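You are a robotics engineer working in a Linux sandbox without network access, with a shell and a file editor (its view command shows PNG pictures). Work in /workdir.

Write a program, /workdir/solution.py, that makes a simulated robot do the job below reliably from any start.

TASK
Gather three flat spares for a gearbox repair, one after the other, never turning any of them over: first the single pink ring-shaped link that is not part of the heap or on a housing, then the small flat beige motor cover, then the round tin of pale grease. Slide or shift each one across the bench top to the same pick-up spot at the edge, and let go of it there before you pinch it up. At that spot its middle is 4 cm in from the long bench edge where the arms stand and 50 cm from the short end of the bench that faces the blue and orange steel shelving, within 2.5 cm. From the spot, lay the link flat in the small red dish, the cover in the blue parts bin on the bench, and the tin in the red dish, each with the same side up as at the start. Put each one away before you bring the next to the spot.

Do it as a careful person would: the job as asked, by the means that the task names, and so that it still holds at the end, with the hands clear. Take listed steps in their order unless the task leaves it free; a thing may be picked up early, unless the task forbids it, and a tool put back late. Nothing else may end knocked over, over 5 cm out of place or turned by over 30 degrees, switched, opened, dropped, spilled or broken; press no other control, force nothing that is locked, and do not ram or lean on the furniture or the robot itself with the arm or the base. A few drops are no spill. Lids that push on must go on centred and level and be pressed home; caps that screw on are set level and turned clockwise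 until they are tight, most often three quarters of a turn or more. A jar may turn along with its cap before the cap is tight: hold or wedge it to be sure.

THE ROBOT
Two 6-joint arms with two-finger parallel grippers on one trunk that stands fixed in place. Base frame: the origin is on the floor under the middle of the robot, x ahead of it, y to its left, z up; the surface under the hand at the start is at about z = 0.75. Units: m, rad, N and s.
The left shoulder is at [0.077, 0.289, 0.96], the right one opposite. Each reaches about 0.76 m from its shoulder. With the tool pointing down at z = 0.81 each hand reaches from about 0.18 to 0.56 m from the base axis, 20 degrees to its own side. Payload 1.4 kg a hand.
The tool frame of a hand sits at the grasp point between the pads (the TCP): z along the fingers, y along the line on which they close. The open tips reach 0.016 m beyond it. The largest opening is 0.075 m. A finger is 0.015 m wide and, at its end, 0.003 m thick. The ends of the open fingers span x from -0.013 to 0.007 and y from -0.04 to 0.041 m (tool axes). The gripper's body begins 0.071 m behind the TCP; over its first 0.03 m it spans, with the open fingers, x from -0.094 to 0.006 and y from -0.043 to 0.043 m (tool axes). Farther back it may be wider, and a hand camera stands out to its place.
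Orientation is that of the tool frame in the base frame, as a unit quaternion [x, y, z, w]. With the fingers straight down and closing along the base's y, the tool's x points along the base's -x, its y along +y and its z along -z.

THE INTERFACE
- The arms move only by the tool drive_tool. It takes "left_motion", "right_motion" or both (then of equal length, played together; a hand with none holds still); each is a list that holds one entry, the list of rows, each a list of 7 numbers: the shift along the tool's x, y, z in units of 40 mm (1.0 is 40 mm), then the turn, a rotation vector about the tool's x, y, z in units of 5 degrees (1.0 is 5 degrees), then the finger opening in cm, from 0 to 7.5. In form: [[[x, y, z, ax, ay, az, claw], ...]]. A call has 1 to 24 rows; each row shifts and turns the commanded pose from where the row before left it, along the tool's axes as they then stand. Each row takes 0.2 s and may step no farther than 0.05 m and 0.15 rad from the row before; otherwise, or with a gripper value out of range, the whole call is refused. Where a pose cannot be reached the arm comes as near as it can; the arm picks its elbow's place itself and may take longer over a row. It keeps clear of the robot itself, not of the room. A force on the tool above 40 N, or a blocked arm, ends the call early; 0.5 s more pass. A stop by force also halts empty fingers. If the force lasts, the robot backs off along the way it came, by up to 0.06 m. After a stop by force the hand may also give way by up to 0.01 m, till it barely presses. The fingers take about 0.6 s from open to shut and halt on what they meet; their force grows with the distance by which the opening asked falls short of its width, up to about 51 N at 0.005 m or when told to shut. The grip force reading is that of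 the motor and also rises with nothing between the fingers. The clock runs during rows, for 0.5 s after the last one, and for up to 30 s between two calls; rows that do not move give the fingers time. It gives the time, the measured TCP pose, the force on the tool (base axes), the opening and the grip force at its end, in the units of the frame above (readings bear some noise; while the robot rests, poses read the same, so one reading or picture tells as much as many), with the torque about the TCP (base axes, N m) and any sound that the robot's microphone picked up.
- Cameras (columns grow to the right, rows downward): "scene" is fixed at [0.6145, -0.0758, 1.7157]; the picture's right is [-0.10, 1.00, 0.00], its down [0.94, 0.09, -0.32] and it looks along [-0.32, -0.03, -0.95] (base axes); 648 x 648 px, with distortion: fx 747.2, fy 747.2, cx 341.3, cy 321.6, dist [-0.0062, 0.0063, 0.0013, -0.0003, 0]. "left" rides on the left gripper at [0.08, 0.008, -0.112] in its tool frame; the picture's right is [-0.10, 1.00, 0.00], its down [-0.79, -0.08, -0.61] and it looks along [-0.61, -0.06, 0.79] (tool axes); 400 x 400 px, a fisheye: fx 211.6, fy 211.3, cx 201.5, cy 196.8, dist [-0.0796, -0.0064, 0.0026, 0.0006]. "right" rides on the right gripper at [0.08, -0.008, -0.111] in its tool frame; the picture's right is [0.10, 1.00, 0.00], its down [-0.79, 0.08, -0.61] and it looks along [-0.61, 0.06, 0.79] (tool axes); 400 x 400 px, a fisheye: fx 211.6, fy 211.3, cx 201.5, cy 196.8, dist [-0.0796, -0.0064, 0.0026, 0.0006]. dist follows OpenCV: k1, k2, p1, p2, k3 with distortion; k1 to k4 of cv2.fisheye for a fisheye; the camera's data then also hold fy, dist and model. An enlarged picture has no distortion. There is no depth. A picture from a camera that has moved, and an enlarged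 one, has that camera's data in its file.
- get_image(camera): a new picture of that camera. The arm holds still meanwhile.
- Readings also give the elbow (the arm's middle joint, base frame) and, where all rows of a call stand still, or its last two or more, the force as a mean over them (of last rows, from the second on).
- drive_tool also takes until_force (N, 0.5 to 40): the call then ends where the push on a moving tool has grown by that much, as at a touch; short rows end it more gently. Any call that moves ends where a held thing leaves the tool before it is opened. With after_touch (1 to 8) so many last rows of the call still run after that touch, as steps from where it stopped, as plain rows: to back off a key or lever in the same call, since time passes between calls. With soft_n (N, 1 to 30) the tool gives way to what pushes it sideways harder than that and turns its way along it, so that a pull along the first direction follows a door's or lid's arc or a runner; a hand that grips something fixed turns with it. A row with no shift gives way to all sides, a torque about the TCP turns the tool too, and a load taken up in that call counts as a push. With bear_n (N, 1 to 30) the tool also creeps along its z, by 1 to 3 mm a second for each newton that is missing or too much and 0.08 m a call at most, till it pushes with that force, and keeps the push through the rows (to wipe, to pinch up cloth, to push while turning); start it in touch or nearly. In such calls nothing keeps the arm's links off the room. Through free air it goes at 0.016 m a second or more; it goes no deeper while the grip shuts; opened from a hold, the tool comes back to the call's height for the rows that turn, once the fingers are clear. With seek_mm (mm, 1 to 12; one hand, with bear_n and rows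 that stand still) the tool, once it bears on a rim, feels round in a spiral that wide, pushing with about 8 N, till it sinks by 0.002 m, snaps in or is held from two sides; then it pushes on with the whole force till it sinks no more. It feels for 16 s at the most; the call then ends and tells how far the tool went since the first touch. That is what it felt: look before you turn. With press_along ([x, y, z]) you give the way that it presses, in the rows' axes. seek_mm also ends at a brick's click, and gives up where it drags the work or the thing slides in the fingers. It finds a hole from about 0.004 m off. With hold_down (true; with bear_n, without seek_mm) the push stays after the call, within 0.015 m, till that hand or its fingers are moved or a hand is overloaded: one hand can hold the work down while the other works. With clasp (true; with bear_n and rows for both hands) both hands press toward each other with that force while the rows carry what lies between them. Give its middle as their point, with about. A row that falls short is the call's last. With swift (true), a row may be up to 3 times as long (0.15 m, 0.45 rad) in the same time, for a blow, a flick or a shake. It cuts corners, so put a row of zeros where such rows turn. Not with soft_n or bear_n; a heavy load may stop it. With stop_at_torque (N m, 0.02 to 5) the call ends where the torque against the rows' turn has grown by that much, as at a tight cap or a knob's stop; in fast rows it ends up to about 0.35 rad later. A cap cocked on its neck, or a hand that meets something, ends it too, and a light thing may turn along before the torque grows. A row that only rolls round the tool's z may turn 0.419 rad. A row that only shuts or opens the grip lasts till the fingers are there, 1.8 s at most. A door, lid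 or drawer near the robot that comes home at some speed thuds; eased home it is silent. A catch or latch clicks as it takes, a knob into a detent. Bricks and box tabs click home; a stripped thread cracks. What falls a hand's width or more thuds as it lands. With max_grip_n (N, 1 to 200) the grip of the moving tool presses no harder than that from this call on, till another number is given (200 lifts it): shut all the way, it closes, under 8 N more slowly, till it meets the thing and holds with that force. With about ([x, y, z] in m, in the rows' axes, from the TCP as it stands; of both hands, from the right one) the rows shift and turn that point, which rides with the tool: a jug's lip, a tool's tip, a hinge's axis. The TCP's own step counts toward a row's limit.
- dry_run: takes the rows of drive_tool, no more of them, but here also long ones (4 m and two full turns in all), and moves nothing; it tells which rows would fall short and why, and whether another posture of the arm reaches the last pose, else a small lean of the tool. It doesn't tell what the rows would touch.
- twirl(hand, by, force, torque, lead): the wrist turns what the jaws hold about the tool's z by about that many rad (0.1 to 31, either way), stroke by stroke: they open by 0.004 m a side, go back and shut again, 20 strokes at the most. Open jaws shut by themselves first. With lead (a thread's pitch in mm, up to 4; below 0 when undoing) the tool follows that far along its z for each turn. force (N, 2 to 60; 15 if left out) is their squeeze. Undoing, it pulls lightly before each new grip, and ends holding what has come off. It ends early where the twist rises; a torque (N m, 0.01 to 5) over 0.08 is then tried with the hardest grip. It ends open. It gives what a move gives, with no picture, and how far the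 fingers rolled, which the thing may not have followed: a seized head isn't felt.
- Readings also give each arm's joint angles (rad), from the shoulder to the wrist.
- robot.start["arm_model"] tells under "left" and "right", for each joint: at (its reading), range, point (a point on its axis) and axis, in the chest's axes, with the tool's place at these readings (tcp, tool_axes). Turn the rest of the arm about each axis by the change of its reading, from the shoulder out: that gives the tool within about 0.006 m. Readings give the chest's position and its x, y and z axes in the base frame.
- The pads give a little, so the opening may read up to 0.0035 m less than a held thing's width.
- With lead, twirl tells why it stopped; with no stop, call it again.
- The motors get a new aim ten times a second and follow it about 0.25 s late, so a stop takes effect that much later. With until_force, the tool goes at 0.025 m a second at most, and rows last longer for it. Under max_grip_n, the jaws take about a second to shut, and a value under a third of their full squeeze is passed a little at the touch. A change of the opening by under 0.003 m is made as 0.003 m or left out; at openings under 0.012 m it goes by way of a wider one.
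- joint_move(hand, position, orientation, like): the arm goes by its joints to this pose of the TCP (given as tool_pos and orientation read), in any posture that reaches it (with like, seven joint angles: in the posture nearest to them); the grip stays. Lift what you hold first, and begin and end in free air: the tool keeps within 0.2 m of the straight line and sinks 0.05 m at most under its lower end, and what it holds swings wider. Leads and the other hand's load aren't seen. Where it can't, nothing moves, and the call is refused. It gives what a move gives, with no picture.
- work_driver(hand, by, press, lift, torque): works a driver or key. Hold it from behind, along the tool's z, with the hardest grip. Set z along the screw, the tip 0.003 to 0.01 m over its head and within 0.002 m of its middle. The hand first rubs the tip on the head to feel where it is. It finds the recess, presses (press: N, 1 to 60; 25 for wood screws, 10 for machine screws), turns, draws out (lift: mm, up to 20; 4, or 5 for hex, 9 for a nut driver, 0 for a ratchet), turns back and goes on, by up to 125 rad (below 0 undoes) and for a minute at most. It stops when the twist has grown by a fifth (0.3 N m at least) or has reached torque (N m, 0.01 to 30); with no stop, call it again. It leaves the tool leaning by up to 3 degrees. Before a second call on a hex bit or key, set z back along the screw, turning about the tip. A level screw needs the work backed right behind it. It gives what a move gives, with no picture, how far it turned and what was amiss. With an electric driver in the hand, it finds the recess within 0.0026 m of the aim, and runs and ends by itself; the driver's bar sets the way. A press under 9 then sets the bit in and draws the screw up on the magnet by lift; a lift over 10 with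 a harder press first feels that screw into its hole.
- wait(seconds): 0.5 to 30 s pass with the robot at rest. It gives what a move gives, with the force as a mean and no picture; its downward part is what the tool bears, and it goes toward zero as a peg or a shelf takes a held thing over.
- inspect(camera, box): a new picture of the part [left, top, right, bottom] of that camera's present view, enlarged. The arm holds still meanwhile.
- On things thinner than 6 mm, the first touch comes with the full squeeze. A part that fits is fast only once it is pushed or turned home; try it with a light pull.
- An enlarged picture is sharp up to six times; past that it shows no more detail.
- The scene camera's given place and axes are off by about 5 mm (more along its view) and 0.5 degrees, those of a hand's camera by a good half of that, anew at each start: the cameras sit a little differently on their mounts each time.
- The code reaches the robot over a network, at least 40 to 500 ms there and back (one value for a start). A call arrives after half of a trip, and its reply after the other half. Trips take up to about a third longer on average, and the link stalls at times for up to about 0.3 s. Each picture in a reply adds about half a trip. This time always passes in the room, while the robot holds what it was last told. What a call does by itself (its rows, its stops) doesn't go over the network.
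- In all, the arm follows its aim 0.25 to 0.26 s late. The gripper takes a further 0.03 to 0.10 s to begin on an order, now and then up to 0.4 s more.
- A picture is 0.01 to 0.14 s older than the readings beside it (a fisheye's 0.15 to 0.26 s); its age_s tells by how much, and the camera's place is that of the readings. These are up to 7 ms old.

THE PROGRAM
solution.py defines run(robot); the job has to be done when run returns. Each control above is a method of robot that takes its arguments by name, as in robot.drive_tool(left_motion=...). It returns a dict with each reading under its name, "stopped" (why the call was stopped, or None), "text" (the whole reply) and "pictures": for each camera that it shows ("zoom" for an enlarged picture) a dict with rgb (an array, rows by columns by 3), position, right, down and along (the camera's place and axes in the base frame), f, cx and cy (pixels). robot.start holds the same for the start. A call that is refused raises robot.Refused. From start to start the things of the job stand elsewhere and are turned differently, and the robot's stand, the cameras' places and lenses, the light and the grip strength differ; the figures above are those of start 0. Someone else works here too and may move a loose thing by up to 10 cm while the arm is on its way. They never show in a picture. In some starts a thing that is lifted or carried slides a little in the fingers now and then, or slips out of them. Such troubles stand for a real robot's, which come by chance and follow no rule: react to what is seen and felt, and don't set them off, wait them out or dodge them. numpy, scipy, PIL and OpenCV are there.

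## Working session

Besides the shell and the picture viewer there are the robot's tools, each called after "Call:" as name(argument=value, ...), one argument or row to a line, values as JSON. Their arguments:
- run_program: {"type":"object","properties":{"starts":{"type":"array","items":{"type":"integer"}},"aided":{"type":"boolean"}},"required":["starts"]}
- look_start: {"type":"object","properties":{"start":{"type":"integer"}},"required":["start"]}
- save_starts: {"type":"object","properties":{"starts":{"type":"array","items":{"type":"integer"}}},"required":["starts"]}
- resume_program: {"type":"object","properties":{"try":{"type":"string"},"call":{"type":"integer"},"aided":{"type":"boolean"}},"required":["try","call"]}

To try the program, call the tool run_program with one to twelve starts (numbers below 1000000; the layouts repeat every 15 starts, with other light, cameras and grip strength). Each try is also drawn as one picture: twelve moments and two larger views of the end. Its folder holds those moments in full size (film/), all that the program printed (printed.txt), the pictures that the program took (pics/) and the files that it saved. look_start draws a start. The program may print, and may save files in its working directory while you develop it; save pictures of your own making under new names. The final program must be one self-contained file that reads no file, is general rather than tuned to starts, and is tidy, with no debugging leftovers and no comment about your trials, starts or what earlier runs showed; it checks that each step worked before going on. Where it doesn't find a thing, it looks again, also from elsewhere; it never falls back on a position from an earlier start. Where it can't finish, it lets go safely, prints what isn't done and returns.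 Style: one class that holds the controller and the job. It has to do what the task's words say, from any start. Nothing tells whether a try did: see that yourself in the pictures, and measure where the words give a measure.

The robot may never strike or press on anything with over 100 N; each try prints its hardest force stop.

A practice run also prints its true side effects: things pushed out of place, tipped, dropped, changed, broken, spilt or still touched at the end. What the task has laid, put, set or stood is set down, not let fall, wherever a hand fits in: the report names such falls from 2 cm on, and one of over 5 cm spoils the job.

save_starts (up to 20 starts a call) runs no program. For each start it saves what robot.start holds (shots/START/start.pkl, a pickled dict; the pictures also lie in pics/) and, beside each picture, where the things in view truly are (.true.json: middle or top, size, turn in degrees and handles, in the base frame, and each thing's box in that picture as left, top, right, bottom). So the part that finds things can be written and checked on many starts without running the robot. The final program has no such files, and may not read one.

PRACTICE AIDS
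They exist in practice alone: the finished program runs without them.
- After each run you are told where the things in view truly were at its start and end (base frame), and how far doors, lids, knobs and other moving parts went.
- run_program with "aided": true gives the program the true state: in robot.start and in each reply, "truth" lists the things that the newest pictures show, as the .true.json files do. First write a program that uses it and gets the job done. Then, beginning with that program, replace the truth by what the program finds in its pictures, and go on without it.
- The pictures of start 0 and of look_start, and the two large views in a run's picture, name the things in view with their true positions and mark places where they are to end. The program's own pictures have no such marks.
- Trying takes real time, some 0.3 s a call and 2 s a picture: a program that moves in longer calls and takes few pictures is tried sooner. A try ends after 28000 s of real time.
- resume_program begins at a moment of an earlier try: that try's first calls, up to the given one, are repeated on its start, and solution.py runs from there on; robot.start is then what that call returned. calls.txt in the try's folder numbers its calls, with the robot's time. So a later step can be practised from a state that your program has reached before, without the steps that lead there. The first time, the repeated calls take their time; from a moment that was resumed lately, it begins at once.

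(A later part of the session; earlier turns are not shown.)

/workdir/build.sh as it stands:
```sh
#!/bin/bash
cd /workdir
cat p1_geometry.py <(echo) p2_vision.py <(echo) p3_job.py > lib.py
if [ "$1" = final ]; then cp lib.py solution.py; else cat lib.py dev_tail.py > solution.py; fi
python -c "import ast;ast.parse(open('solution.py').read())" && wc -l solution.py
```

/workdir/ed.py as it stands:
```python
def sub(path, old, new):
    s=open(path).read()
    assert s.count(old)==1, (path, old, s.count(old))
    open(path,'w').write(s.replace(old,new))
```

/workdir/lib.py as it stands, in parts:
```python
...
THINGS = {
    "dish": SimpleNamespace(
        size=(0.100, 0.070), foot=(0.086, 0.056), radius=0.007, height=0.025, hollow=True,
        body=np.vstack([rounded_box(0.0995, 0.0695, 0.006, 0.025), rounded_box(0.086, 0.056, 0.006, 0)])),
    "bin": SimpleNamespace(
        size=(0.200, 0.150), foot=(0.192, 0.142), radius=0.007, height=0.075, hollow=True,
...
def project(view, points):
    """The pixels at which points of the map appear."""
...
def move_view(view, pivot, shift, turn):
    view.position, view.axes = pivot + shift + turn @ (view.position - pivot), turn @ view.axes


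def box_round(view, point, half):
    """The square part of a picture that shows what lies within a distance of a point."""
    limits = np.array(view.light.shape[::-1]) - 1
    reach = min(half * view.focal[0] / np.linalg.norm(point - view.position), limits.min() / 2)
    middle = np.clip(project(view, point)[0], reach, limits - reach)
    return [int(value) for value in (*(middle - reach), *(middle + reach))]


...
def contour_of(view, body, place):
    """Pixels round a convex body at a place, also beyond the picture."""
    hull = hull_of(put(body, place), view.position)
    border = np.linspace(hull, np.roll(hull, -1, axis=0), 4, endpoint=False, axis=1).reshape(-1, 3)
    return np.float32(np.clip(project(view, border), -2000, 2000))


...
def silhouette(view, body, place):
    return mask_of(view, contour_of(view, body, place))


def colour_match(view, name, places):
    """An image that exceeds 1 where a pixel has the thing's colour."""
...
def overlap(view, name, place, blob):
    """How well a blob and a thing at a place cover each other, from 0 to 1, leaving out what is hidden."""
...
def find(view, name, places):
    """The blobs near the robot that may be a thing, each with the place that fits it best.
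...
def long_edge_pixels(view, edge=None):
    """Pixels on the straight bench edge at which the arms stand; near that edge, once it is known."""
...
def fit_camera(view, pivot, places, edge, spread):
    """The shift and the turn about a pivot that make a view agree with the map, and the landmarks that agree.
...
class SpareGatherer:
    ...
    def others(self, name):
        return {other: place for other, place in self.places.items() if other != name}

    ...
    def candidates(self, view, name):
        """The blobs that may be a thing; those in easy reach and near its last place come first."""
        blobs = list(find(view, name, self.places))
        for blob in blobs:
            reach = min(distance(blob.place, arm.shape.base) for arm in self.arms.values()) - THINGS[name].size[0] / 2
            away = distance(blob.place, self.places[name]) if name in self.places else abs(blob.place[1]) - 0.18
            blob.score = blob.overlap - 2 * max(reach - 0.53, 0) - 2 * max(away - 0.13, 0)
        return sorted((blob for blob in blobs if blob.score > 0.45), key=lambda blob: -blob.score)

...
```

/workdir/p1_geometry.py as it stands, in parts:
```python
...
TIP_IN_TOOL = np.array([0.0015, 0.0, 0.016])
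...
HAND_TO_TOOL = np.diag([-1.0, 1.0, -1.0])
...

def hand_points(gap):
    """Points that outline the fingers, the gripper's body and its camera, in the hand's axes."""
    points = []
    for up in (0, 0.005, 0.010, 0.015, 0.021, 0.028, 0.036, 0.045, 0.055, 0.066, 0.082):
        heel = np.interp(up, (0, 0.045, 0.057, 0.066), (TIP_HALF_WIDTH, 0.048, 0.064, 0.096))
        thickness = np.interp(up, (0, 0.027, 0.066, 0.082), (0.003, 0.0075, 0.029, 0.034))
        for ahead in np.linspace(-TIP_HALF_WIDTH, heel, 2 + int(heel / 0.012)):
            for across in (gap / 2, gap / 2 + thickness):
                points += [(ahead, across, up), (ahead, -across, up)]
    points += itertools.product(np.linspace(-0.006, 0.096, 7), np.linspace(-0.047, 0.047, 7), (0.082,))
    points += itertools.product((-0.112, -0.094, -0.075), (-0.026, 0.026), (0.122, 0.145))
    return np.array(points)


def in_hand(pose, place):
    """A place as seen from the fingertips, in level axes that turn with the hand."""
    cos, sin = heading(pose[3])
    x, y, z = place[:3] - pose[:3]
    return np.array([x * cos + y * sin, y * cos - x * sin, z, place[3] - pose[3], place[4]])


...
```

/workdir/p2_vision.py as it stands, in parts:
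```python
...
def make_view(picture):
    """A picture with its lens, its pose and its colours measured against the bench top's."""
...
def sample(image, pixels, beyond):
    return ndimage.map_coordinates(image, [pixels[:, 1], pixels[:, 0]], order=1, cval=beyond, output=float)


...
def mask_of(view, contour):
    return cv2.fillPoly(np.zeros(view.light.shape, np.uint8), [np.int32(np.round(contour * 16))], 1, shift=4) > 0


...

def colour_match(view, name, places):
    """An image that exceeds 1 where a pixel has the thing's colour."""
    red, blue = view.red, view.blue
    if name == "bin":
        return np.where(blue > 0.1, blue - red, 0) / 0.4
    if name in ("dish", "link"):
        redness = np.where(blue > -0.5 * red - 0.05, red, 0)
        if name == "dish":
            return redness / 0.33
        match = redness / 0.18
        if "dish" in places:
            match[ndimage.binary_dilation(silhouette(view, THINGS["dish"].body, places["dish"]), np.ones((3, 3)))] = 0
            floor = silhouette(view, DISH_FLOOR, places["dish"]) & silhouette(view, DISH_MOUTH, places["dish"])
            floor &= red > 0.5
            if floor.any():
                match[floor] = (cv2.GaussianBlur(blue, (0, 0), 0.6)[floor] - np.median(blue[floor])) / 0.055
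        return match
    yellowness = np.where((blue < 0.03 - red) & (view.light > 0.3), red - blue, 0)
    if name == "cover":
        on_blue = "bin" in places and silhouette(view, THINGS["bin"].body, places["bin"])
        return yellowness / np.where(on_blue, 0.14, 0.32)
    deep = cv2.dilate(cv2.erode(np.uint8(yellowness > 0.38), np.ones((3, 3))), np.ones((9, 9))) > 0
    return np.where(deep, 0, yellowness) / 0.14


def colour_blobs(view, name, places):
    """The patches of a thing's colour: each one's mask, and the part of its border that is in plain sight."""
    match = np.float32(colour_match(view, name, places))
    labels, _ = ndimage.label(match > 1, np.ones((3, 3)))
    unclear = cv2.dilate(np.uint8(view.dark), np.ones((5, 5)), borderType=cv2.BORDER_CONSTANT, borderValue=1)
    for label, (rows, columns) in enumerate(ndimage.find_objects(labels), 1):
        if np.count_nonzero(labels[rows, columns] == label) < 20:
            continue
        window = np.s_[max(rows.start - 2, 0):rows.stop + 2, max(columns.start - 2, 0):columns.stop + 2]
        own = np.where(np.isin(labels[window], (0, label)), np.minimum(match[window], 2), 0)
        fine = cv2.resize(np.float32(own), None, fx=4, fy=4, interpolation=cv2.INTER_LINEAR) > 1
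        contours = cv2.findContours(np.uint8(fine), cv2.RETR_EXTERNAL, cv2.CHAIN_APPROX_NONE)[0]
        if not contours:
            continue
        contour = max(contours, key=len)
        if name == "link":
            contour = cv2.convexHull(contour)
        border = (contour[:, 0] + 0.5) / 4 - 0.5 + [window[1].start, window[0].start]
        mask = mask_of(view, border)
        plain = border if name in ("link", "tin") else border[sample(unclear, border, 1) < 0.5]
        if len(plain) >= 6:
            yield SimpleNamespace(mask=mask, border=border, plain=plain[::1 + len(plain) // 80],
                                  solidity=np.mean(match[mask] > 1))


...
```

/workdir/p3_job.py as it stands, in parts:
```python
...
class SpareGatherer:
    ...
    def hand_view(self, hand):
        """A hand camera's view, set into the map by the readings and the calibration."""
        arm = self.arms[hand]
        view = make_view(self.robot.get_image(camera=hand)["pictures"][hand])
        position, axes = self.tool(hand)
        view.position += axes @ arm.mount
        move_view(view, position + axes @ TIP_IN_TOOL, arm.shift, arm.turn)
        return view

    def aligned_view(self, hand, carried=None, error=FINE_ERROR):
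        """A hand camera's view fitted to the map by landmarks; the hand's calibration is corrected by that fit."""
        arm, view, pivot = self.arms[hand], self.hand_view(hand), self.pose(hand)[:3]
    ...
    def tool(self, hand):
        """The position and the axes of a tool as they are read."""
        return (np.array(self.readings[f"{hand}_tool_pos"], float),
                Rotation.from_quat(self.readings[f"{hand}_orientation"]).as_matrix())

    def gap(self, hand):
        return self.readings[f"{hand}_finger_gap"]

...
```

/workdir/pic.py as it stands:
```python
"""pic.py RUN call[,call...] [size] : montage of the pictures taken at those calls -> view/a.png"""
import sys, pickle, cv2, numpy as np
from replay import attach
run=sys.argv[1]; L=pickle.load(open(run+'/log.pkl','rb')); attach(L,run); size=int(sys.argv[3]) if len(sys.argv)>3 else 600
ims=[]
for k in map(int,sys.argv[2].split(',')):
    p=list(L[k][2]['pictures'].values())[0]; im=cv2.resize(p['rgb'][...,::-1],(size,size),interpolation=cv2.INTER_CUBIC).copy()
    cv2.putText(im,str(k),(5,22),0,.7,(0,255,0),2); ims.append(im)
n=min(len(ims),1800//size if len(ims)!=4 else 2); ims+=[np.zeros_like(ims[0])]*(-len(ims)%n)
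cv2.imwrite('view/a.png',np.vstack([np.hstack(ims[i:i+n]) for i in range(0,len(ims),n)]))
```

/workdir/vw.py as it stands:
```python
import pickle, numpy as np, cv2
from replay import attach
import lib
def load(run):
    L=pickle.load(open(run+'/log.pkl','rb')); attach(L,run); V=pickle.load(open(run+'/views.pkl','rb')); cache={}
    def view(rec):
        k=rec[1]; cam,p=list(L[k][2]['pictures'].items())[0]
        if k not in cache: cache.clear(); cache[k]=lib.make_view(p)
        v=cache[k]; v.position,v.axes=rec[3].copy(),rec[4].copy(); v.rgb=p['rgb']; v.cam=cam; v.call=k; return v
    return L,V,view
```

```bash
cd /workdir && python pic.py runs/017_start21 155,152 700 && python t_note.py runs/017_start*
```

```text
017_start17 177 right bin MISS vis 0.96 area 27843 0.67/0.94
017_start17 196 right cover MISS vis 1.03 area 1412 
017_start18 239 zoom tin OUTLIER 269mm dyaw 61 side 1.0 vis 0.09 0.82/0.96
017_start18 251 right dish MISS vis 0.97 area 9554 0.69/0.97
017_start21 155 right cover MISS vis 1.04 area 2417 0.45/1.04
017_start21 155 right cover MISS vis 1.04 area 2417 0.45/1.04
017_start21 223 right cover MISS vis 1.05 area 1643 
017_start23 130 right link OUTLIER 9mm dyaw -0 side 1.0 vis 0.61 0.92/0.97
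017_start23 143 right link OUTLIER 9mm dyaw -1 side 1.0 vis 0.53 0.94/1.01
017_start23 281 right bin MISS vis 0.82 area 29158 0.68/0.82
017_start23 407 left dish MISS vis 0.90 area 7964 
017_start23 407 left link MISS vis 1.10 area 357 0.65/0.43
017_start24 201 right cover MISS vis 1.04 area 1613 0.60/1.04
017_start25 160 left cover OUTLIER 5mm dyaw -14 side 1.0 vis 1.03 0.79/0.93
017_start28 285 left link OUTLIER 6mm dyaw -175 side -1.0 vis 1.13 0.87/1.12 0.72/0.41
('bin', 'hand') 2 [2.1 2.2 2.2]
('bin', 'zoom') 9 [1.5 3.3 4.5]
('cover', 'hand') 57 [1.2 3.7 5.7]
('cover', 'zoom') 23 [0.8 2.6 4. ]
('dish', 'hand') 7 [1.1 1.6 1.6]
('dish', 'zoom') 13 [0.8 1.4 1.5]
('link', 'hand') 89 [2.6 4.5 9.2]
('link', 'zoom') 26 [2.4 3.3 3.9]
('tin', 'hand') 63 [1.2 4.3 5.1]
('tin', 'zoom') 19 [  0.9   3.2 269. ]
```

View /workdir/view/a.png

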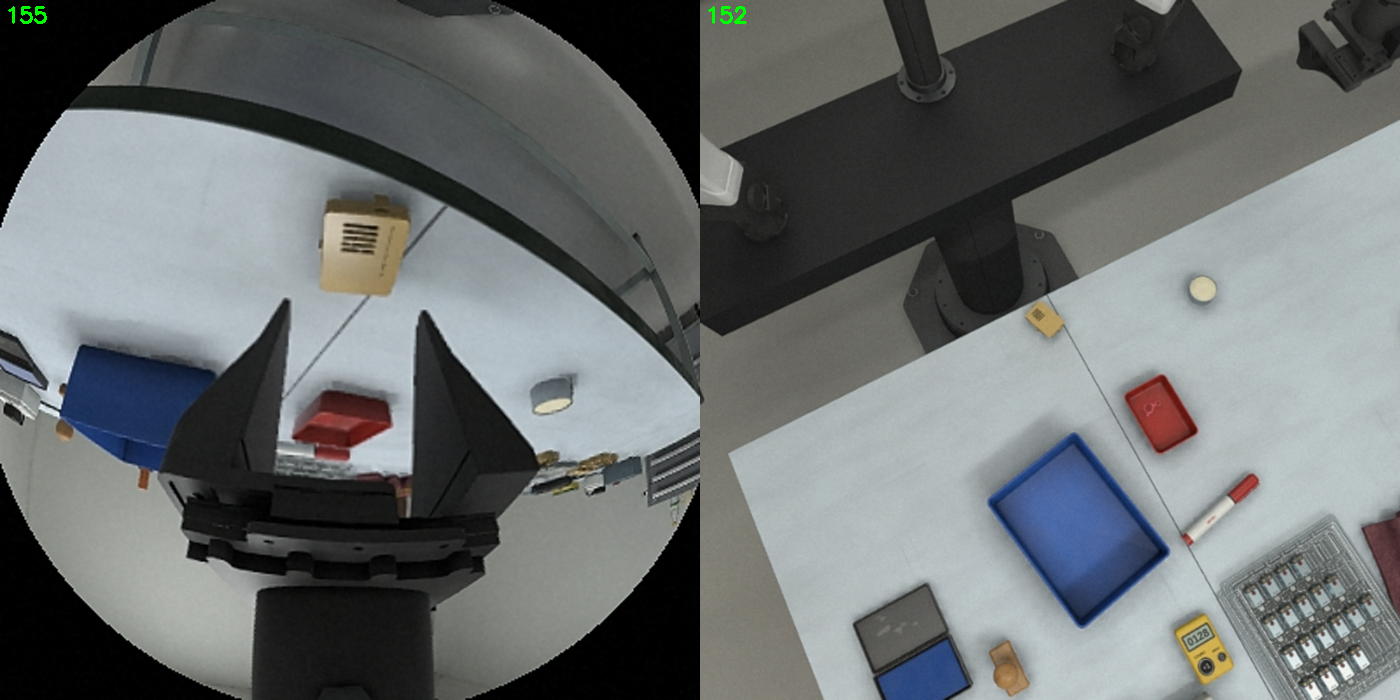

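```bash
cd /workdir && cat > t_mask.py <<'E'
"""t_mask.py name RUN:call ... : crops with colour values"""
import sys
from lib import *
from vw import load
name=sys.argv[1]; ims=[]
for a in sys.argv[2:]:
    run,k=a.split(':'); L,V,view=load('runs/'+run); r=[r for r in V if r[0]=='note' and r[1]==int(k) and r[2]==name][0]; v=view(r)
    p=r[5][name]; x0,y0,x1,y1=box_round(v,p[:3],THINGS[name].size[0]*.9); m=colour_match(v,name,r[5]); s=silhouette(v,THINGS[name].body,p)
    s=ndimage.binary_erosion(s,iterations=2)
    print(a,*[f'{n} {np.percentile(x[s],[5,25,50,75,95]).round(2)}' for n,x in (('red',v.red),('blue',v.blue),('sum',v.red+v.blue),('light',v.light))])
    row=[v.rgb[y0:y1,x0:x1,::-1],np.dstack([np.uint8(np.clip(m[y0:y1,x0:x1]/2,0,1)*255)]*2+[np.uint8(m[y0:y1,x0:x1]>1)*255])]
    ims.append(np.vstack([cv2.resize(np.ascontiguousarray(i),(300,300),interpolation=cv2.INTER_NEAREST) for i in row]))
cv2.imwrite('view/a.png',np.hstack(ims))
E
python t_mask.py cover 017_start21:155 017_start21:223 017_start17:196 017_start24:201 017_start25:160
```

```text
017_start21:155 red [0.11 0.13 0.16 0.18 0.21] blue [-0.47 -0.37 -0.31 -0.21 -0.14] sum [-0.27 -0.19 -0.14 -0.08 -0.03] light [0.41 0.78 0.88 0.97 1.13]
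017_start21:223 red [-0.48 -0.43 -0.39  0.1   0.13] blue [-0.18 -0.12  0.5   0.52  0.54] sum [-0.06 -0.02  0.07  0.11  0.15] light [0.41 0.43 0.44 1.11 1.18]
017_start17:196 red [-0.45 -0.03  0.01  0.1   0.14] blue [-0.23 -0.2  -0.15  0.07  0.54] sum [-0.17 -0.14 -0.1   0.06  0.16] light [0.46 0.6  1.01 1.03 1.06]
017_start24:201 red [-0.51 -0.4   0.12  0.14  0.17] blue [-0.33 -0.23 -0.16  0.49  0.55] sum [-0.16 -0.09 -0.05  0.05  0.15] light [0.4  0.49 0.92 1.04 1.17]
017_start25:160 red [0.17 0.2  0.21 0.22 0.23] blue [-0.54 -0.51 -0.5  -0.48 -0.37] sum [-0.33 -0.3  -0.29 -0.27 -0.19] light [0.25 0.37 0.56 0.68 0.78]
```

View /workdir/view/a.png

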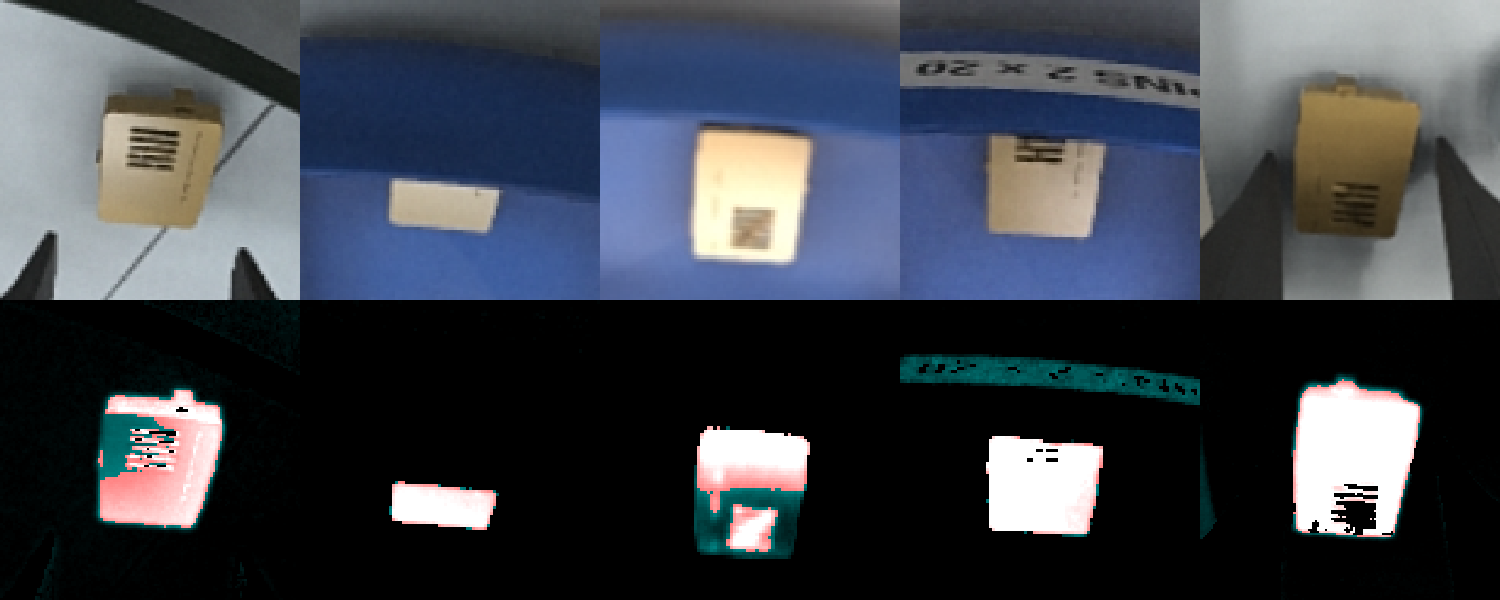

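```bash
cd /workdir && cp p2_vision.py p2_before_hull.py && (python t_note.py runs/015_start* > /tmp/n0.txt &) ; python - <<'E'
import sys; sys.path.insert(0,'.')
import time; time.sleep(3)
from ed import sub
sub('p2_vision.py','''        contour = max(contours, key=len)
        if name == "link":
            contour = cv2.convexHull(contour)
        border = (contour[:, 0] + 0.5) / 4 - 0.5 + [window[1].start, window[0].start]
        mask = mask_of(view, border)
        plain = border if name in ("link", "tin") else border[sample(unclear, border, 1) < 0.5]
        if len(plain) >= 6:
            yield SimpleNamespace(mask=mask, border=border, plain=plain[::1 + len(plain) // 80],
                                  solidity=np.mean(match[mask] > 1))
''','''        contour = max(contours, key=len)[:, 0]
        hull = cv2.convexHull(contour)[:, 0]
        on_hull = cv2.polylines(np.zeros(fine.shape, np.uint8), [hull], True, 1, 12)[contour[:, 1], contour[:, 0]] > 0
        hull, plain = [(points + 0.5) / 4 - 0.5 + [window[1].start, window[0].start]
                       for points in (hull, hull if name == "link" else contour[on_hull])]
        if name not in ("link", "tin"):
            plain = plain[sample(unclear, plain, 1) < 0.5]
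        if len(plain) >= 6:
            mask = mask_of(view, hull)
            yield SimpleNamespace(mask=mask, border=hull, plain=plain[::1 + len(plain) // 80],
                                  solidity=np.mean(match[mask] > 1))
''')
E
./build.sh dev; python t_note.py runs/017_start*; sleep 20; echo; cat /tmp/n0.txt; echo; python t_note.py runs/015_start*
```

```text
1320 solution.py
017_start17 196 right cover MISS vis 1.03 area 1412 0.49/1.05
017_start18 239 zoom tin OUTLIER 269mm dyaw 61 side 1.0 vis 0.09 0.78/0.96
017_start21 223 right cover MISS vis 1.05 area 1643 
017_start23 130 right link OUTLIER 9mm dyaw -0 side 1.0 vis 0.61 0.92/0.97
017_start23 143 right link OUTLIER 9mm dyaw -1 side 1.0 vis 0.53 0.94/1.01
017_start23 407 left dish MISS vis 0.90 area 7964 0.54/0.90
017_start23 407 left link MISS vis 1.10 area 357 0.65/0.43
017_start24 201 right cover MISS vis 1.04 area 1613 0.60/1.04
017_start28 285 left link OUTLIER 6mm dyaw -175 side -1.0 vis 1.13 0.87/1.12 0.72/0.41
('bin', 'hand') 5 [2.1 3.  3.3]
('bin', 'zoom') 9 [1.5 2.8 4.7]
('cover', 'hand') 59 [1.3 3.8 5.9]
('cover', 'zoom') 23 [0.7 2.6 4. ]
('dish', 'hand') 8 [1.2 1.6 1.6]
('dish', 'zoom') 13 [0.8 1.4 1.5]
('link', 'hand') 89 [2.6 4.5 9.2]
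('link', 'zoom') 26 [2.4 3.3 3.9]
('tin', 'hand') 63 [1.2 4.3 5.1]
('tin', 'zoom') 19 [  0.9   3.2 268.9]

015_start14 159 zoom bin MISS vis 0.95 area 119601 0.56/0.93
015_start14 176 right cover MISS vis 1.05 area 1624 0.65/1.06
015_start2 165 right cover OUTLIER 10mm dyaw 179 side 1.0 vis 1.05 0.79/1.05
015_start8 298 right link MISS vis 1.12 area 255 
('bin', 'hand') 4 [1.7 2.2 2.4]
('bin', 'zoom') 7 [1.9 2.5 2.5]
('cover', 'hand') 57 [ 1.   3.1 10.5]
('cover', 'zoom') 17 [0.7 1.9 2.1]
('dish', 'hand') 8 [0.8 1.3 1.6]
('dish', 'zoom') 11 [0.5 1.2 1.2]
('link', 'hand') 75 [2.7 3.5 4.7]
('link', 'zoom') 23 [2.4 3.2 3.5]
('tin', 'hand') 54 [1.2 2.4 3. ]
('tin', 'zoom') 18 [1.  1.5 1.6]

015_start14 159 zoom bin MISS vis 0.95 area 119601 0.57/0.93
015_start14 176 right cover MISS vis 1.05 area 1624 0.65/1.06
015_start2 165 right cover OUTLIER 10mm dyaw 179 side 1.0 vis 1.05 0.81/1.05
015_start8 298 right link MISS vis 1.12 area 255 
('bin', 'hand') 4 [1.5 2.2 2.4]
('bin', 'zoom') 7 [1.9 2.5 2.6]
('cover', 'hand') 57 [ 1.   3.  10.5]
('cover', 'zoom') 17 [0.6 1.9 2.2]
('dish', 'hand') 8 [0.8 1.2 1.2]
('dish', 'zoom') 11 [0.4 1.2 1.2]
('link', 'hand') 75 [2.7 3.5 4.7]
('link', 'zoom') 23 [2.4 3.2 3.5]
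('tin', 'hand') 54 [1.2 2.2 3. ]
('tin', 'zoom') 18 [1.  1.5 1.6]
```

```bash
cd /workdir && grep -n -B8 -A14 "^    239 " runs/017_start18/dev.txt | cut -c1-300; python pic.py runs/017_start18 238,239 600; cp view/a.png view/b.png; python pic.py runs/015_start14 158,159 600; python -c "
import cv2,numpy as np
cv2.imwrite('view/a.png',np.vstack([cv2.imread('view/b.png'),cv2.imread('view/a.png')]))"
```

```text
354-== locate
355-    235 get_image scene 
356-    236 inspect scene [236, 276, 358, 398] 
357-   note tin () True [253.7 -99.7 750.0 144 1] d[4.7 0.3] cands 0.99/1.01/0.99 (0.0s)
358-   survey dish[431.7 -48.9 750.0 170 1] d[5.7 1.1] bin[490.9 -285.5 750.0 17 1] d[6.9 -0.5] link[452.1 -57.8 754.0 -112 1] d[3.1 0.2] cover[442.2 -300.1 754.0 17 1] d[7.2 -0.1] tin[253.7 -99.7 750.0 144 1] d[4.7 0.3] (0.2s)
359-== put_away tin dish
360-    237 t343 r n17 [251.8 -103.0 794.9 69 -10] lag [-1.9 -3.3 0.9] g55.9/0 F [-1 -3  1]  
361-    238 get_image scene 
362:    239 inspect scene [0, 349, 297, 647] 
363-   note tin () True [432.7 -299.4 754.0 16 1] d[183.7 -199.4] cands 0.82/0.96/0.82 (0.0s)
364-   survey dish[431.7 -48.9 750.0 170 1] d[5.7 1.1] bin[490.9 -285.5 750.0 17 1] d[6.9 -0.5] link[452.1 -57.8 754.0 -112 1] d[3.1 0.2] cover[442.2 -300.1 754.0 17 1] d[7.2 -0.1] tin[432.7 -299.4 754.0 16 1] d[183.7 -199.4] (0.3s)
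365-    240 get_image right 
366-   align right dish,bin,edge d [1.9 -2.0 6.3] shift [9.0 -2.8 5.7] turn [-0.3  1.4 -0.5]
367-   note tin () True [256.3 -98.2 750.0 162 1] d[7.3 1.8] cands 0.91/1.04/0.91 (0.0s)
368-   hover_over right [256.3 -98.2 759.0 69 -10] cost 4.4 (0.8s)
369-== pinch tin
370-    241 t346 r n4 [257.4 -96.8 790.0 69 -10] lag [0.3 0.8 1.7] g55.9/0 F [0 2 1]  
371-    242 t348 r n3 [257.0 -96.3 780.0 69 -9] lag [0.6 2.2 2.1] g55.9/0 F [1 0 2]  
372-    243 t349 r n2 [256.9 -96.2 773.3 69 -9] lag [0.9 3.5 2.5] g55.9/0 F [1 1 2]  
373-    244 t350 r n2 [255.8 -98.4 766.8 69 -9] lag [0.1 2.5 0.8] g55.9/0 F [1 1 1]  
374-    245 t351 r n1 [256.2 -98.4 763.8 68 -9] lag [0.2 2.4 0.8] g55.9/0 F [-1 -1  2]  
375-    246 t352 r n1 [255.6 -98.8 760.2 69 -10] lag [-0.4 1.8 0.1] g55.9/0 F [-1 -1  2]  
376-    247 get_image right 
```

View /workdir/view/a.png

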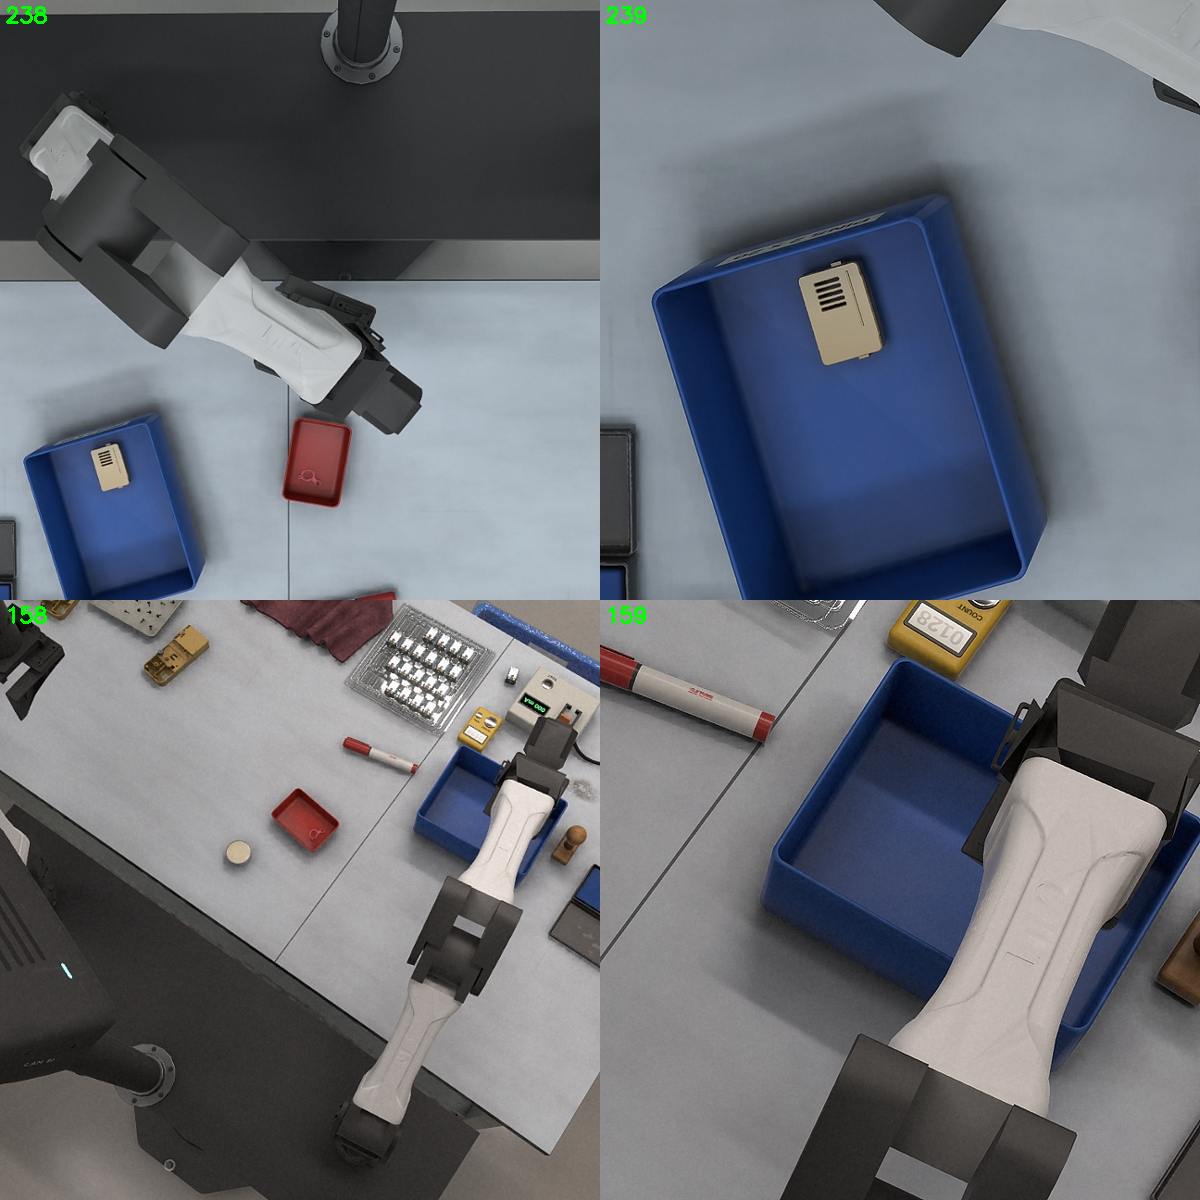

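```bash
cd /workdir && python - <<'E'
from ed import sub
sub('p3_job.py','''        blobs = list(find(view, name, self.places))
        for blob in blobs:''','''        blobs = [blob for blob in find(view, name, self.places)
                 if all(overlap(view, other, place, blob) < blob.overlap for other, place in self.others(name).items())]
        for blob in blobs:''')
E
./build.sh dev
cat > t_slidefit.py <<'E'
"""fits made while a cover or tin is held on the bench: error of the fingertips against the spare's true place"""
import sys, re
from lib import *
import lib
from vw import load
def fit6(view,pivot,places,edge,spread6):
    rep=np.repeat
    class S(tuple): pass
    old=np.repeat
    def r(a,n,*k,**kw): return np.array(spread6) if isinstance(a,S) else old(a,n,*k,**kw)
    np.repeat=r
    try: return fit_camera(view,pivot,places,edge,S())
    finally: np.repeat=old
out=[]
for run in sys.argv[1:]:
    L,V,view=load(run); dev=open(run+'/dev.txt').read().split('\n')
    full=[r for r in V if r[0]=='fit'][0]; off=np.median([full[5][n][:2]-full[6][n][:2] for n in ('link','cover','tin') if n in full[6] and n in full[5]],axis=0)
    ph={}; cur=None
    for l in dev:
        if l.startswith('== slide_to'): cur=l.split()[2]
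        elif l.startswith('== release') or l.startswith('== withdraw'): cur=None
        m=re.match(r'    (\d+) get_image (left|right)',l)
        if m and cur: ph[int(m.group(1))]=cur
    for r in V:
        if r[0]!='fit' or r[1] not in ph: continue
        n=ph[r[1]]
        if n in r[5] or n=='link': continue
        pivot,edge,spread=r[2]; T=r[6][n]; res=[]
        for sp in ([.006]*3+[.025]*3,[.006,.006,.002]+[.025]*3,[.006,.006,.001]+[.025]*3,[.006,.006,.002]+[.05]*3,[.01,.01,.002]+[.05]*3):
            sh,tu,lm=fit6(view(r),pivot,r[5],edge,sp); res.append((pivot[:2]+sh[:2]-off-T[:2])*1000)
            if len(res)==1: z=sh[2]*1000; lm0=lm
        res.append((pivot[:2]-off-T[:2])*1000)
        out.append(np.linalg.norm(res,axis=1)); 
        if out[-1].max()>8: print(run[5:],r[1],n,lm0,f'dz {z:.0f}',*np.round(res).astype(int))
out=np.array(out); print(len(out),np.sqrt((out**2).mean(0)).round(1),np.percentile(out,90,axis=0).round(1),out.max(0).round(1))
E
python t_slidefit.py runs/017_start* runs/015_start*
```

```text
1321 solution.py
017_start10 258 tin ['dish', 'edge'] dz -1 [-3 -4] [-2 -3] [-2 -2] [-4 -7] [-5 -8] [ 1 -2]
017_start21 252 tin ['dish', 'bin', 'edge'] dz 3 [ 6 -4] [ 6 -4] [ 5 -3] [ 6 -5] [  8 -15] [4 4]
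017_start23 342 tin ['dish', 'bin', 'edge'] dz -2 [-21  -7] [-21  -7] [-21  -7] [-21  -7] [-22  -7] [-3 -1]
015_start9 245 tin ['bin', 'edge'] dz -2 [-1  4] [0 4] [0 4] [0 7] [-1 10] [ 0 -3]
91 [3.7 3.7 3.7 3.9 4.5 2.7] [4.8 4.9 5.1 5.7 5.9 3.9] [22.1 22.2 22.2 22.5 23.2  6. ]
```

```bash
cd /workdir && cat > t_fitpic.py <<'E'
"""t_fitpic.py RUN call,... : show fits"""
import sys
from lib import *
from vw import load
L,V,view=load(sys.argv[1]); ims=[]
for k in map(int,sys.argv[2].split(',')):
    r=[r for r in V if r[0]=='fit' and r[1]==k][0]; v=view(r); pivot,edge,spread=r[2]; S=2
    im=cv2.resize(v.rgb[...,::-1],None,fx=S,fy=S,interpolation=cv2.INTER_CUBIC).copy()
    def draw(col):
        for n,p in r[5].items(): cv2.polylines(im,[np.int32((contour_of(v,THINGS[n].body,p)+.5)*S)],True,col,1)
        if edge is not None: cv2.polylines(im,[np.int32((project(v,np.linspace(edge[0]*2-edge[1],edge[1]*2-edge[0],80))+.5)*S)],False,col,1)
    draw((0,0,255))
    for p in long_edge_pixels(v,edge): cv2.circle(im,tuple(np.int32((p+.5)*S)),3,(255,0,255),1)
    sh,tu,lm=fit_camera(v,pivot,r[5],edge,spread); move_view(v,pivot,sh,tu); draw((0,255,0)); print(k,lm,(sh*1000).round(1),Rotation.from_matrix(tu).as_rotvec(degrees=True).round(1))
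    ims.append(im)
cv2.imwrite('view/a.png',np.hstack(ims))
E
grep -n "align right" -B1 runs/017_start23/dev.txt | grep -A1 get_image | cut -c1-150 | head -70; python t_fitpic.py runs/017_start23 342,115
```

```text
31-    19 get_image right 
32:   align right dish,bin,link,cover,tin d [-12.1 7.8 8.2] shift [-12.1 7.8 8.2] turn [ 0.9  0.8 -5.3]
--
34-    21 get_image right 
35:   align right dish,bin,link,cover,tin d [4.2 -3.8 -7.2] shift [-7.8 4.0 0.9] turn [-0.   1.6 -4.5]
--
48-    27 get_image right 
49:   align right dish,bin,link,tin,edge d [1.0 -13.2 -3.5] shift [-6.9 -9.2 -2.5] turn [-0.6  1.5 -4.4]
--
73-    45 get_image right  |link [327.0 -83.0 752.0] y-106 t1
74:   align right dish,tin,edge d [-0.5 -5.7 -0.3] shift [-7.8 -14.4 -4.5] turn [-0.5  0.5 -5.1]
--
80-    51 get_image right 
81:   align right dish,bin,tin,edge d [-2.8 5.2 -15.2] shift [-10.6 -9.1 -19.8] turn [ 2.2 -0.6 -6.2]
--
129-    77 get_image right 
130:   align right dish,bin,link,cover,edge d [3.0 1.3 18.3] shift [-7.6 -7.9 -1.5] turn [-1.9  1.4 -4.9]
--
156-    97 get_image right 
157:   align right dish,bin,edge d [-8.2 -6.3 -17.4] shift [-15.7 -13.7 -19.5] turn [ 2.4  1.5 -6.3]
--
182-    114 get_image right 
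183:   align right dish,cover,edge d [3.6 4.6 6.0] shift [-12.1 -9.2 -13.5] turn [ 1.4  1.1 -6.1]
--
224-    148 get_image right 
225:   align right dish,bin,edge d [-2.0 4.3 -9.7] shift [-12.7 -11.0 -12.9] turn [ 2.7  1.1 -5.9]
--
250-    165 get_image right 
251:   align right dish,cover,edge d [4.0 -0.8 7.2] shift [-8.7 -11.8 -5.7] turn [ 1.   1.4 -5.7]
--
276-    184 get_image right 
277:   align right dish,bin,edge d [-3.1 0.9 -9.5] shift [-11.9 -13.0 -12.0] turn [ 2.9  1.2 -6. ]
--
344-    224 get_image right 
345:   align right dish,cover,tin,edge d [7.7 -2.4 14.3] shift [-4.2 -15.3 2.3] turn [-2.1  1.6 -4.5]
--
369-    244 get_image right 
370:   align right dish,bin,edge d [-2.8 -0.7 -0.0] shift [-7.0 -16.1 2.3] turn [-1.4  2.4 -4. ]
--
376-    250 get_image right 
377:   align right dish,bin,edge d [-0.9 2.7 -1.9] shift [-7.9 -13.3 0.4] turn [-2.2  0.9 -4.8]
--
398-    265 get_image right 
399:   align right dish,cover,edge d [2.1 -0.2 6.5] shift [-5.8 -13.5 7.0] turn [-1.2  2.8 -4.8]
--
422-    281 get_image right 
423:   align right dish,bin d [-6.0 15.2 -0.9] shift [-11.8 1.7 6.1] turn [ 0.   3.5 -5.1]
--
444-    300 get_image right 
445:   align right dish,bin d [1.7 5.2 0.3] shift [-10.1 6.9 6.4] turn [-0.3  3.2 -5.4]
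--
466-    309 get_image right 
467:   align right dish,tin,edge d [4.2 -24.0 -10.6] shift [-5.9 -17.1 -4.2] turn [-1.4  2.8 -3.9]
--
487-    324 get_image right 
488:   align right dish d [-1.3 0.6 0.1] shift [-7.2 -16.5 -4.1] turn [-1.9  3.1 -3.6]
--
494-    330 get_image right 
495:   align right dish d [-0.8 2.1 1.5] shift [-8.0 -14.5 -2.6] turn [-1.5  3.3 -4. ]
--
501-    336 get_image right 
502:   align right dish,bin d [-3.3 -2.1 -0.8] shift [-11.2 -16.5 -3.4] turn [-1.   2.8 -4.6]
--
508-    342 get_image right 
509:   align right dish,bin,edge d [-18.4 -5.1 0.0] shift [-29.7 -21.6 -3.4] turn [-2.4  0.6 -6.3]
--
536-    361 get_image right 
537:   align right tin,edge d [20.6 9.9 10.0] shift [-9.0 -11.7 6.6] turn [-1.3  0.9 -4.6]
--
556-    375 get_image right 
342 ['dish', 'bin', 'edge'] [-18.1  -5.8  -2.1] [-1.7 -2.9 -1.5]Traceback (most recent call last):
  File "/workdir/t_fitpic.py", line 7, in <module>
    r=[r for r in V if r[0]=='fit' and r[1]==k][0]; v=view(r); pivot,edge,spread=r[2]; S=2
      ~~~~~~~~~~~~~~~~~~~~~~~~~~~~~~~~~~~~~~~~~^^^
IndexError: list index out of range
```

```bash
cd /workdir && python t_fitpic.py runs/017_start23 342,97
```

```text
342 ['dish', 'bin', 'edge'] [-18.1  -5.8  -2.1] [-1.7 -2.9 -1.5]
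97 ['dish', 'bin', 'edge'] [-0.1 -6.9 -3.3] [ 0.1 -0.3  0. ]
```

View /workdir/view/a.png

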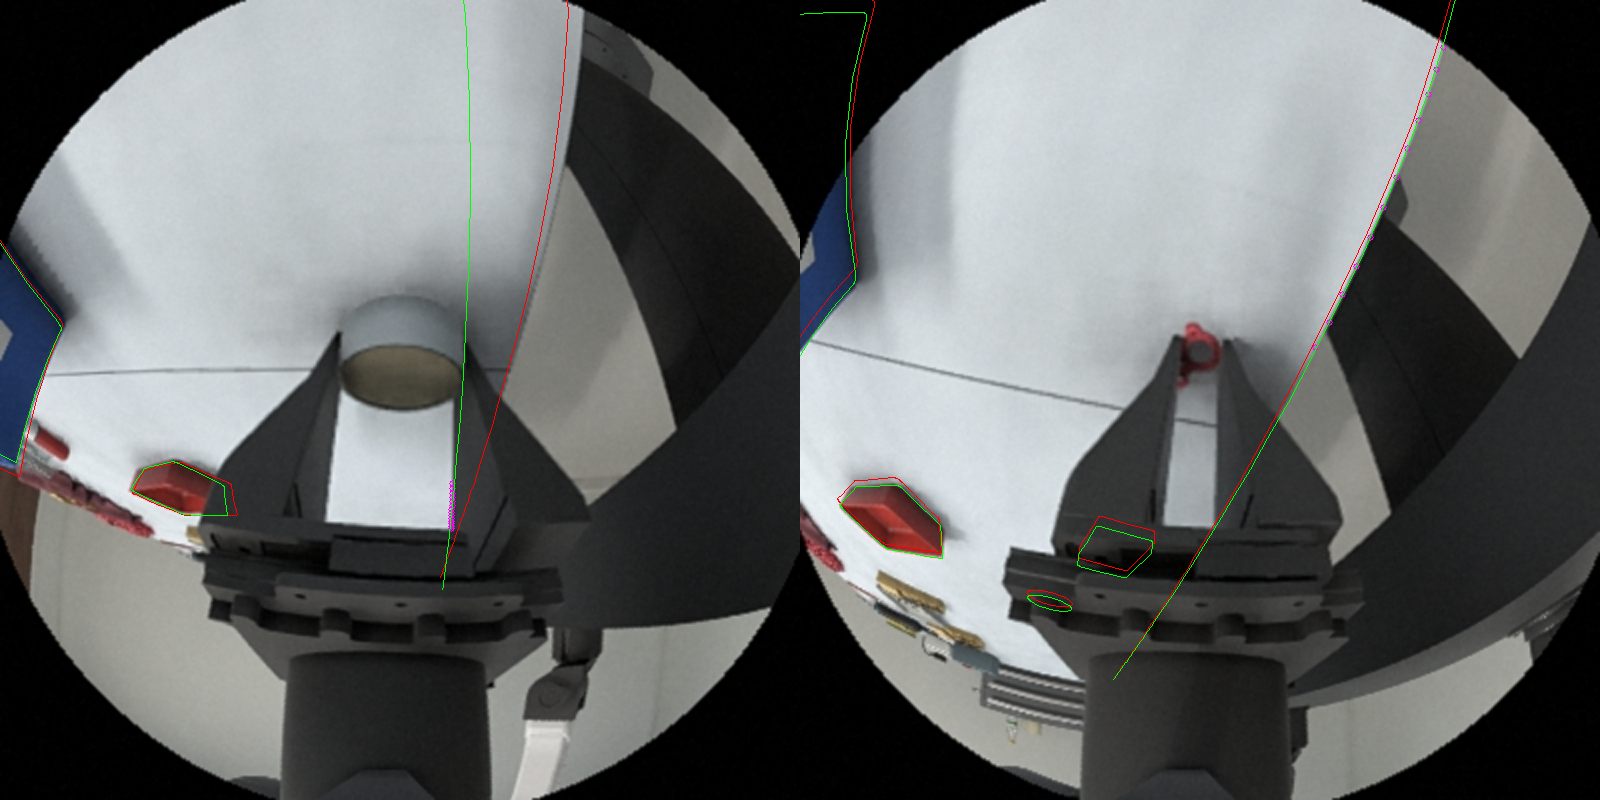

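```bash
cd /workdir && python - <<'E'
from ed import sub
sub('p3_job.py','''        """A hand camera's view, set into the map by the readings and the calibration."""
        arm = self.arms[hand]
        view = make_view(self.robot.get_image(camera=hand)["pictures"][hand])
        position, axes = self.tool(hand)
        view.position += axes @ arm.mount
        move_view(view, position + axes @ TIP_IN_TOOL, arm.shift, arm.turn)
        return view
''','''        """A hand camera's view, set into the map by the readings and the calibration."""
        arm = self.arms[hand]
        view = make_view(self.robot.get_image(camera=hand)["pictures"][hand])
        position, axes = self.tool(hand)
        view.position += axes @ arm.mount
        tip = position + axes @ TIP_IN_TOOL
        hide(view, tip + finger_points(self.gap(hand) + 0.004) @ (axes @ HAND_TO_TOOL).T)
        move_view(view, tip, arm.shift, arm.turn)
        return view
''')
sub('p1_geometry.py','''def hand_points(gap):
    """Points that outline the fingers, the gripper's body and its camera, in the hand's axes."""
    points = []
''','''def finger_points(gap):
    """Points that outline the fingers, in the hand's axes."""
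    points = []
''')
sub('p1_geometry.py','''    points += itertools.product(np.linspace(-0.006, 0.096, 7), np.linspace(-0.047, 0.047, 7), (0.082,))
    points += itertools.product((-0.112, -0.094, -0.075), (-0.026, 0.026), (0.122, 0.145))
    return np.array(points)
''','''    return np.array(points)


def hand_points(gap):
    """Points that outline the fingers, the gripper's body and its camera, in the hand's axes."""
    body = itertools.product(np.linspace(-0.006, 0.096, 7), np.linspace(-0.047, 0.047, 7), (0.082,))
    camera = itertools.product((-0.112, -0.094, -0.075), (-0.026, 0.026), (0.122, 0.145))
    return np.vstack([finger_points(gap), *body, *camera])
''')
sub('p2_vision.py','''def colour_match(view, name, places):''','''def hide(view, points):
    """Keep the part of a picture that some points span from being taken for the bench top's edge."""
    view.white[mask_of(view, cv2.convexHull(np.float32(project(view, points)))[:, 0])] = np.nan


def colour_match(view, name, places):''')
sub('vw.py','''        if k not in cache: cache.clear(); cache[k]=lib.make_view(p)
''','''        if k not in cache:
            cache.clear(); cache[k]=w=lib.make_view(p)
            if cam in('left','right'):
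                r=[x[2] for x in L[:k] if cam+'_tool_pos' in x[2]][-1]; ax=lib.Rotation.from_quat(r[cam+'_orientation']).as_matrix()
                lib.hide(w,np.array(r[cam+'_tool_pos'])+ax@lib.TIP_IN_TOOL+lib.finger_points(r[cam+'_finger_gap']+.004)@(ax@lib.HAND_TO_TOOL).T)
''')
sub('t_fitpic.py','''    draw((0,0,255))
''','''    draw((0,0,255)); im[cv2.resize(np.uint8(np.isnan(v.white)),None,fx=S,fy=S)>0,0]=160
''')
E
./build.sh dev; python t_fitpic.py runs/017_start23 342,97; python t_slidefit.py runs/017_start* runs/015_start*
```

```text
1333 solution.py
342 ['dish', 'bin'] [-2.4 -1.9 -4. ] [-1.8 -3.   0.1]
97 ['dish', 'bin', 'edge'] [-0.1 -6.9 -3.3] [ 0.1 -0.3  0. ]
017_start10 258 tin ['dish', 'edge'] dz -1 [-3 -3] [-2 -3] [-2 -2] [-4 -7] [-5 -8] [ 1 -2]
017_start21 252 tin ['dish', 'bin', 'edge'] dz 3 [ 6 -4] [ 6 -4] [ 5 -3] [ 6 -5] [  8 -15] [4 4]
017_start23 342 tin ['dish', 'bin'] dz -4 [-5 -3] [-7 -3] [-6 -2] [-7 -3] [-11  -4] [-3 -1]
015_start9 245 tin ['bin', 'edge'] dz -2 [-1  4] [0 4] [0 4] [0 7] [-1 10] [ 0 -3]
91 [3.  3.  2.9 3.3 4.  2.7] [4.8 4.9 5.1 5.7 5.9 3.9] [ 7.6  7.5  6.5  7.8 17.4  6. ]
```

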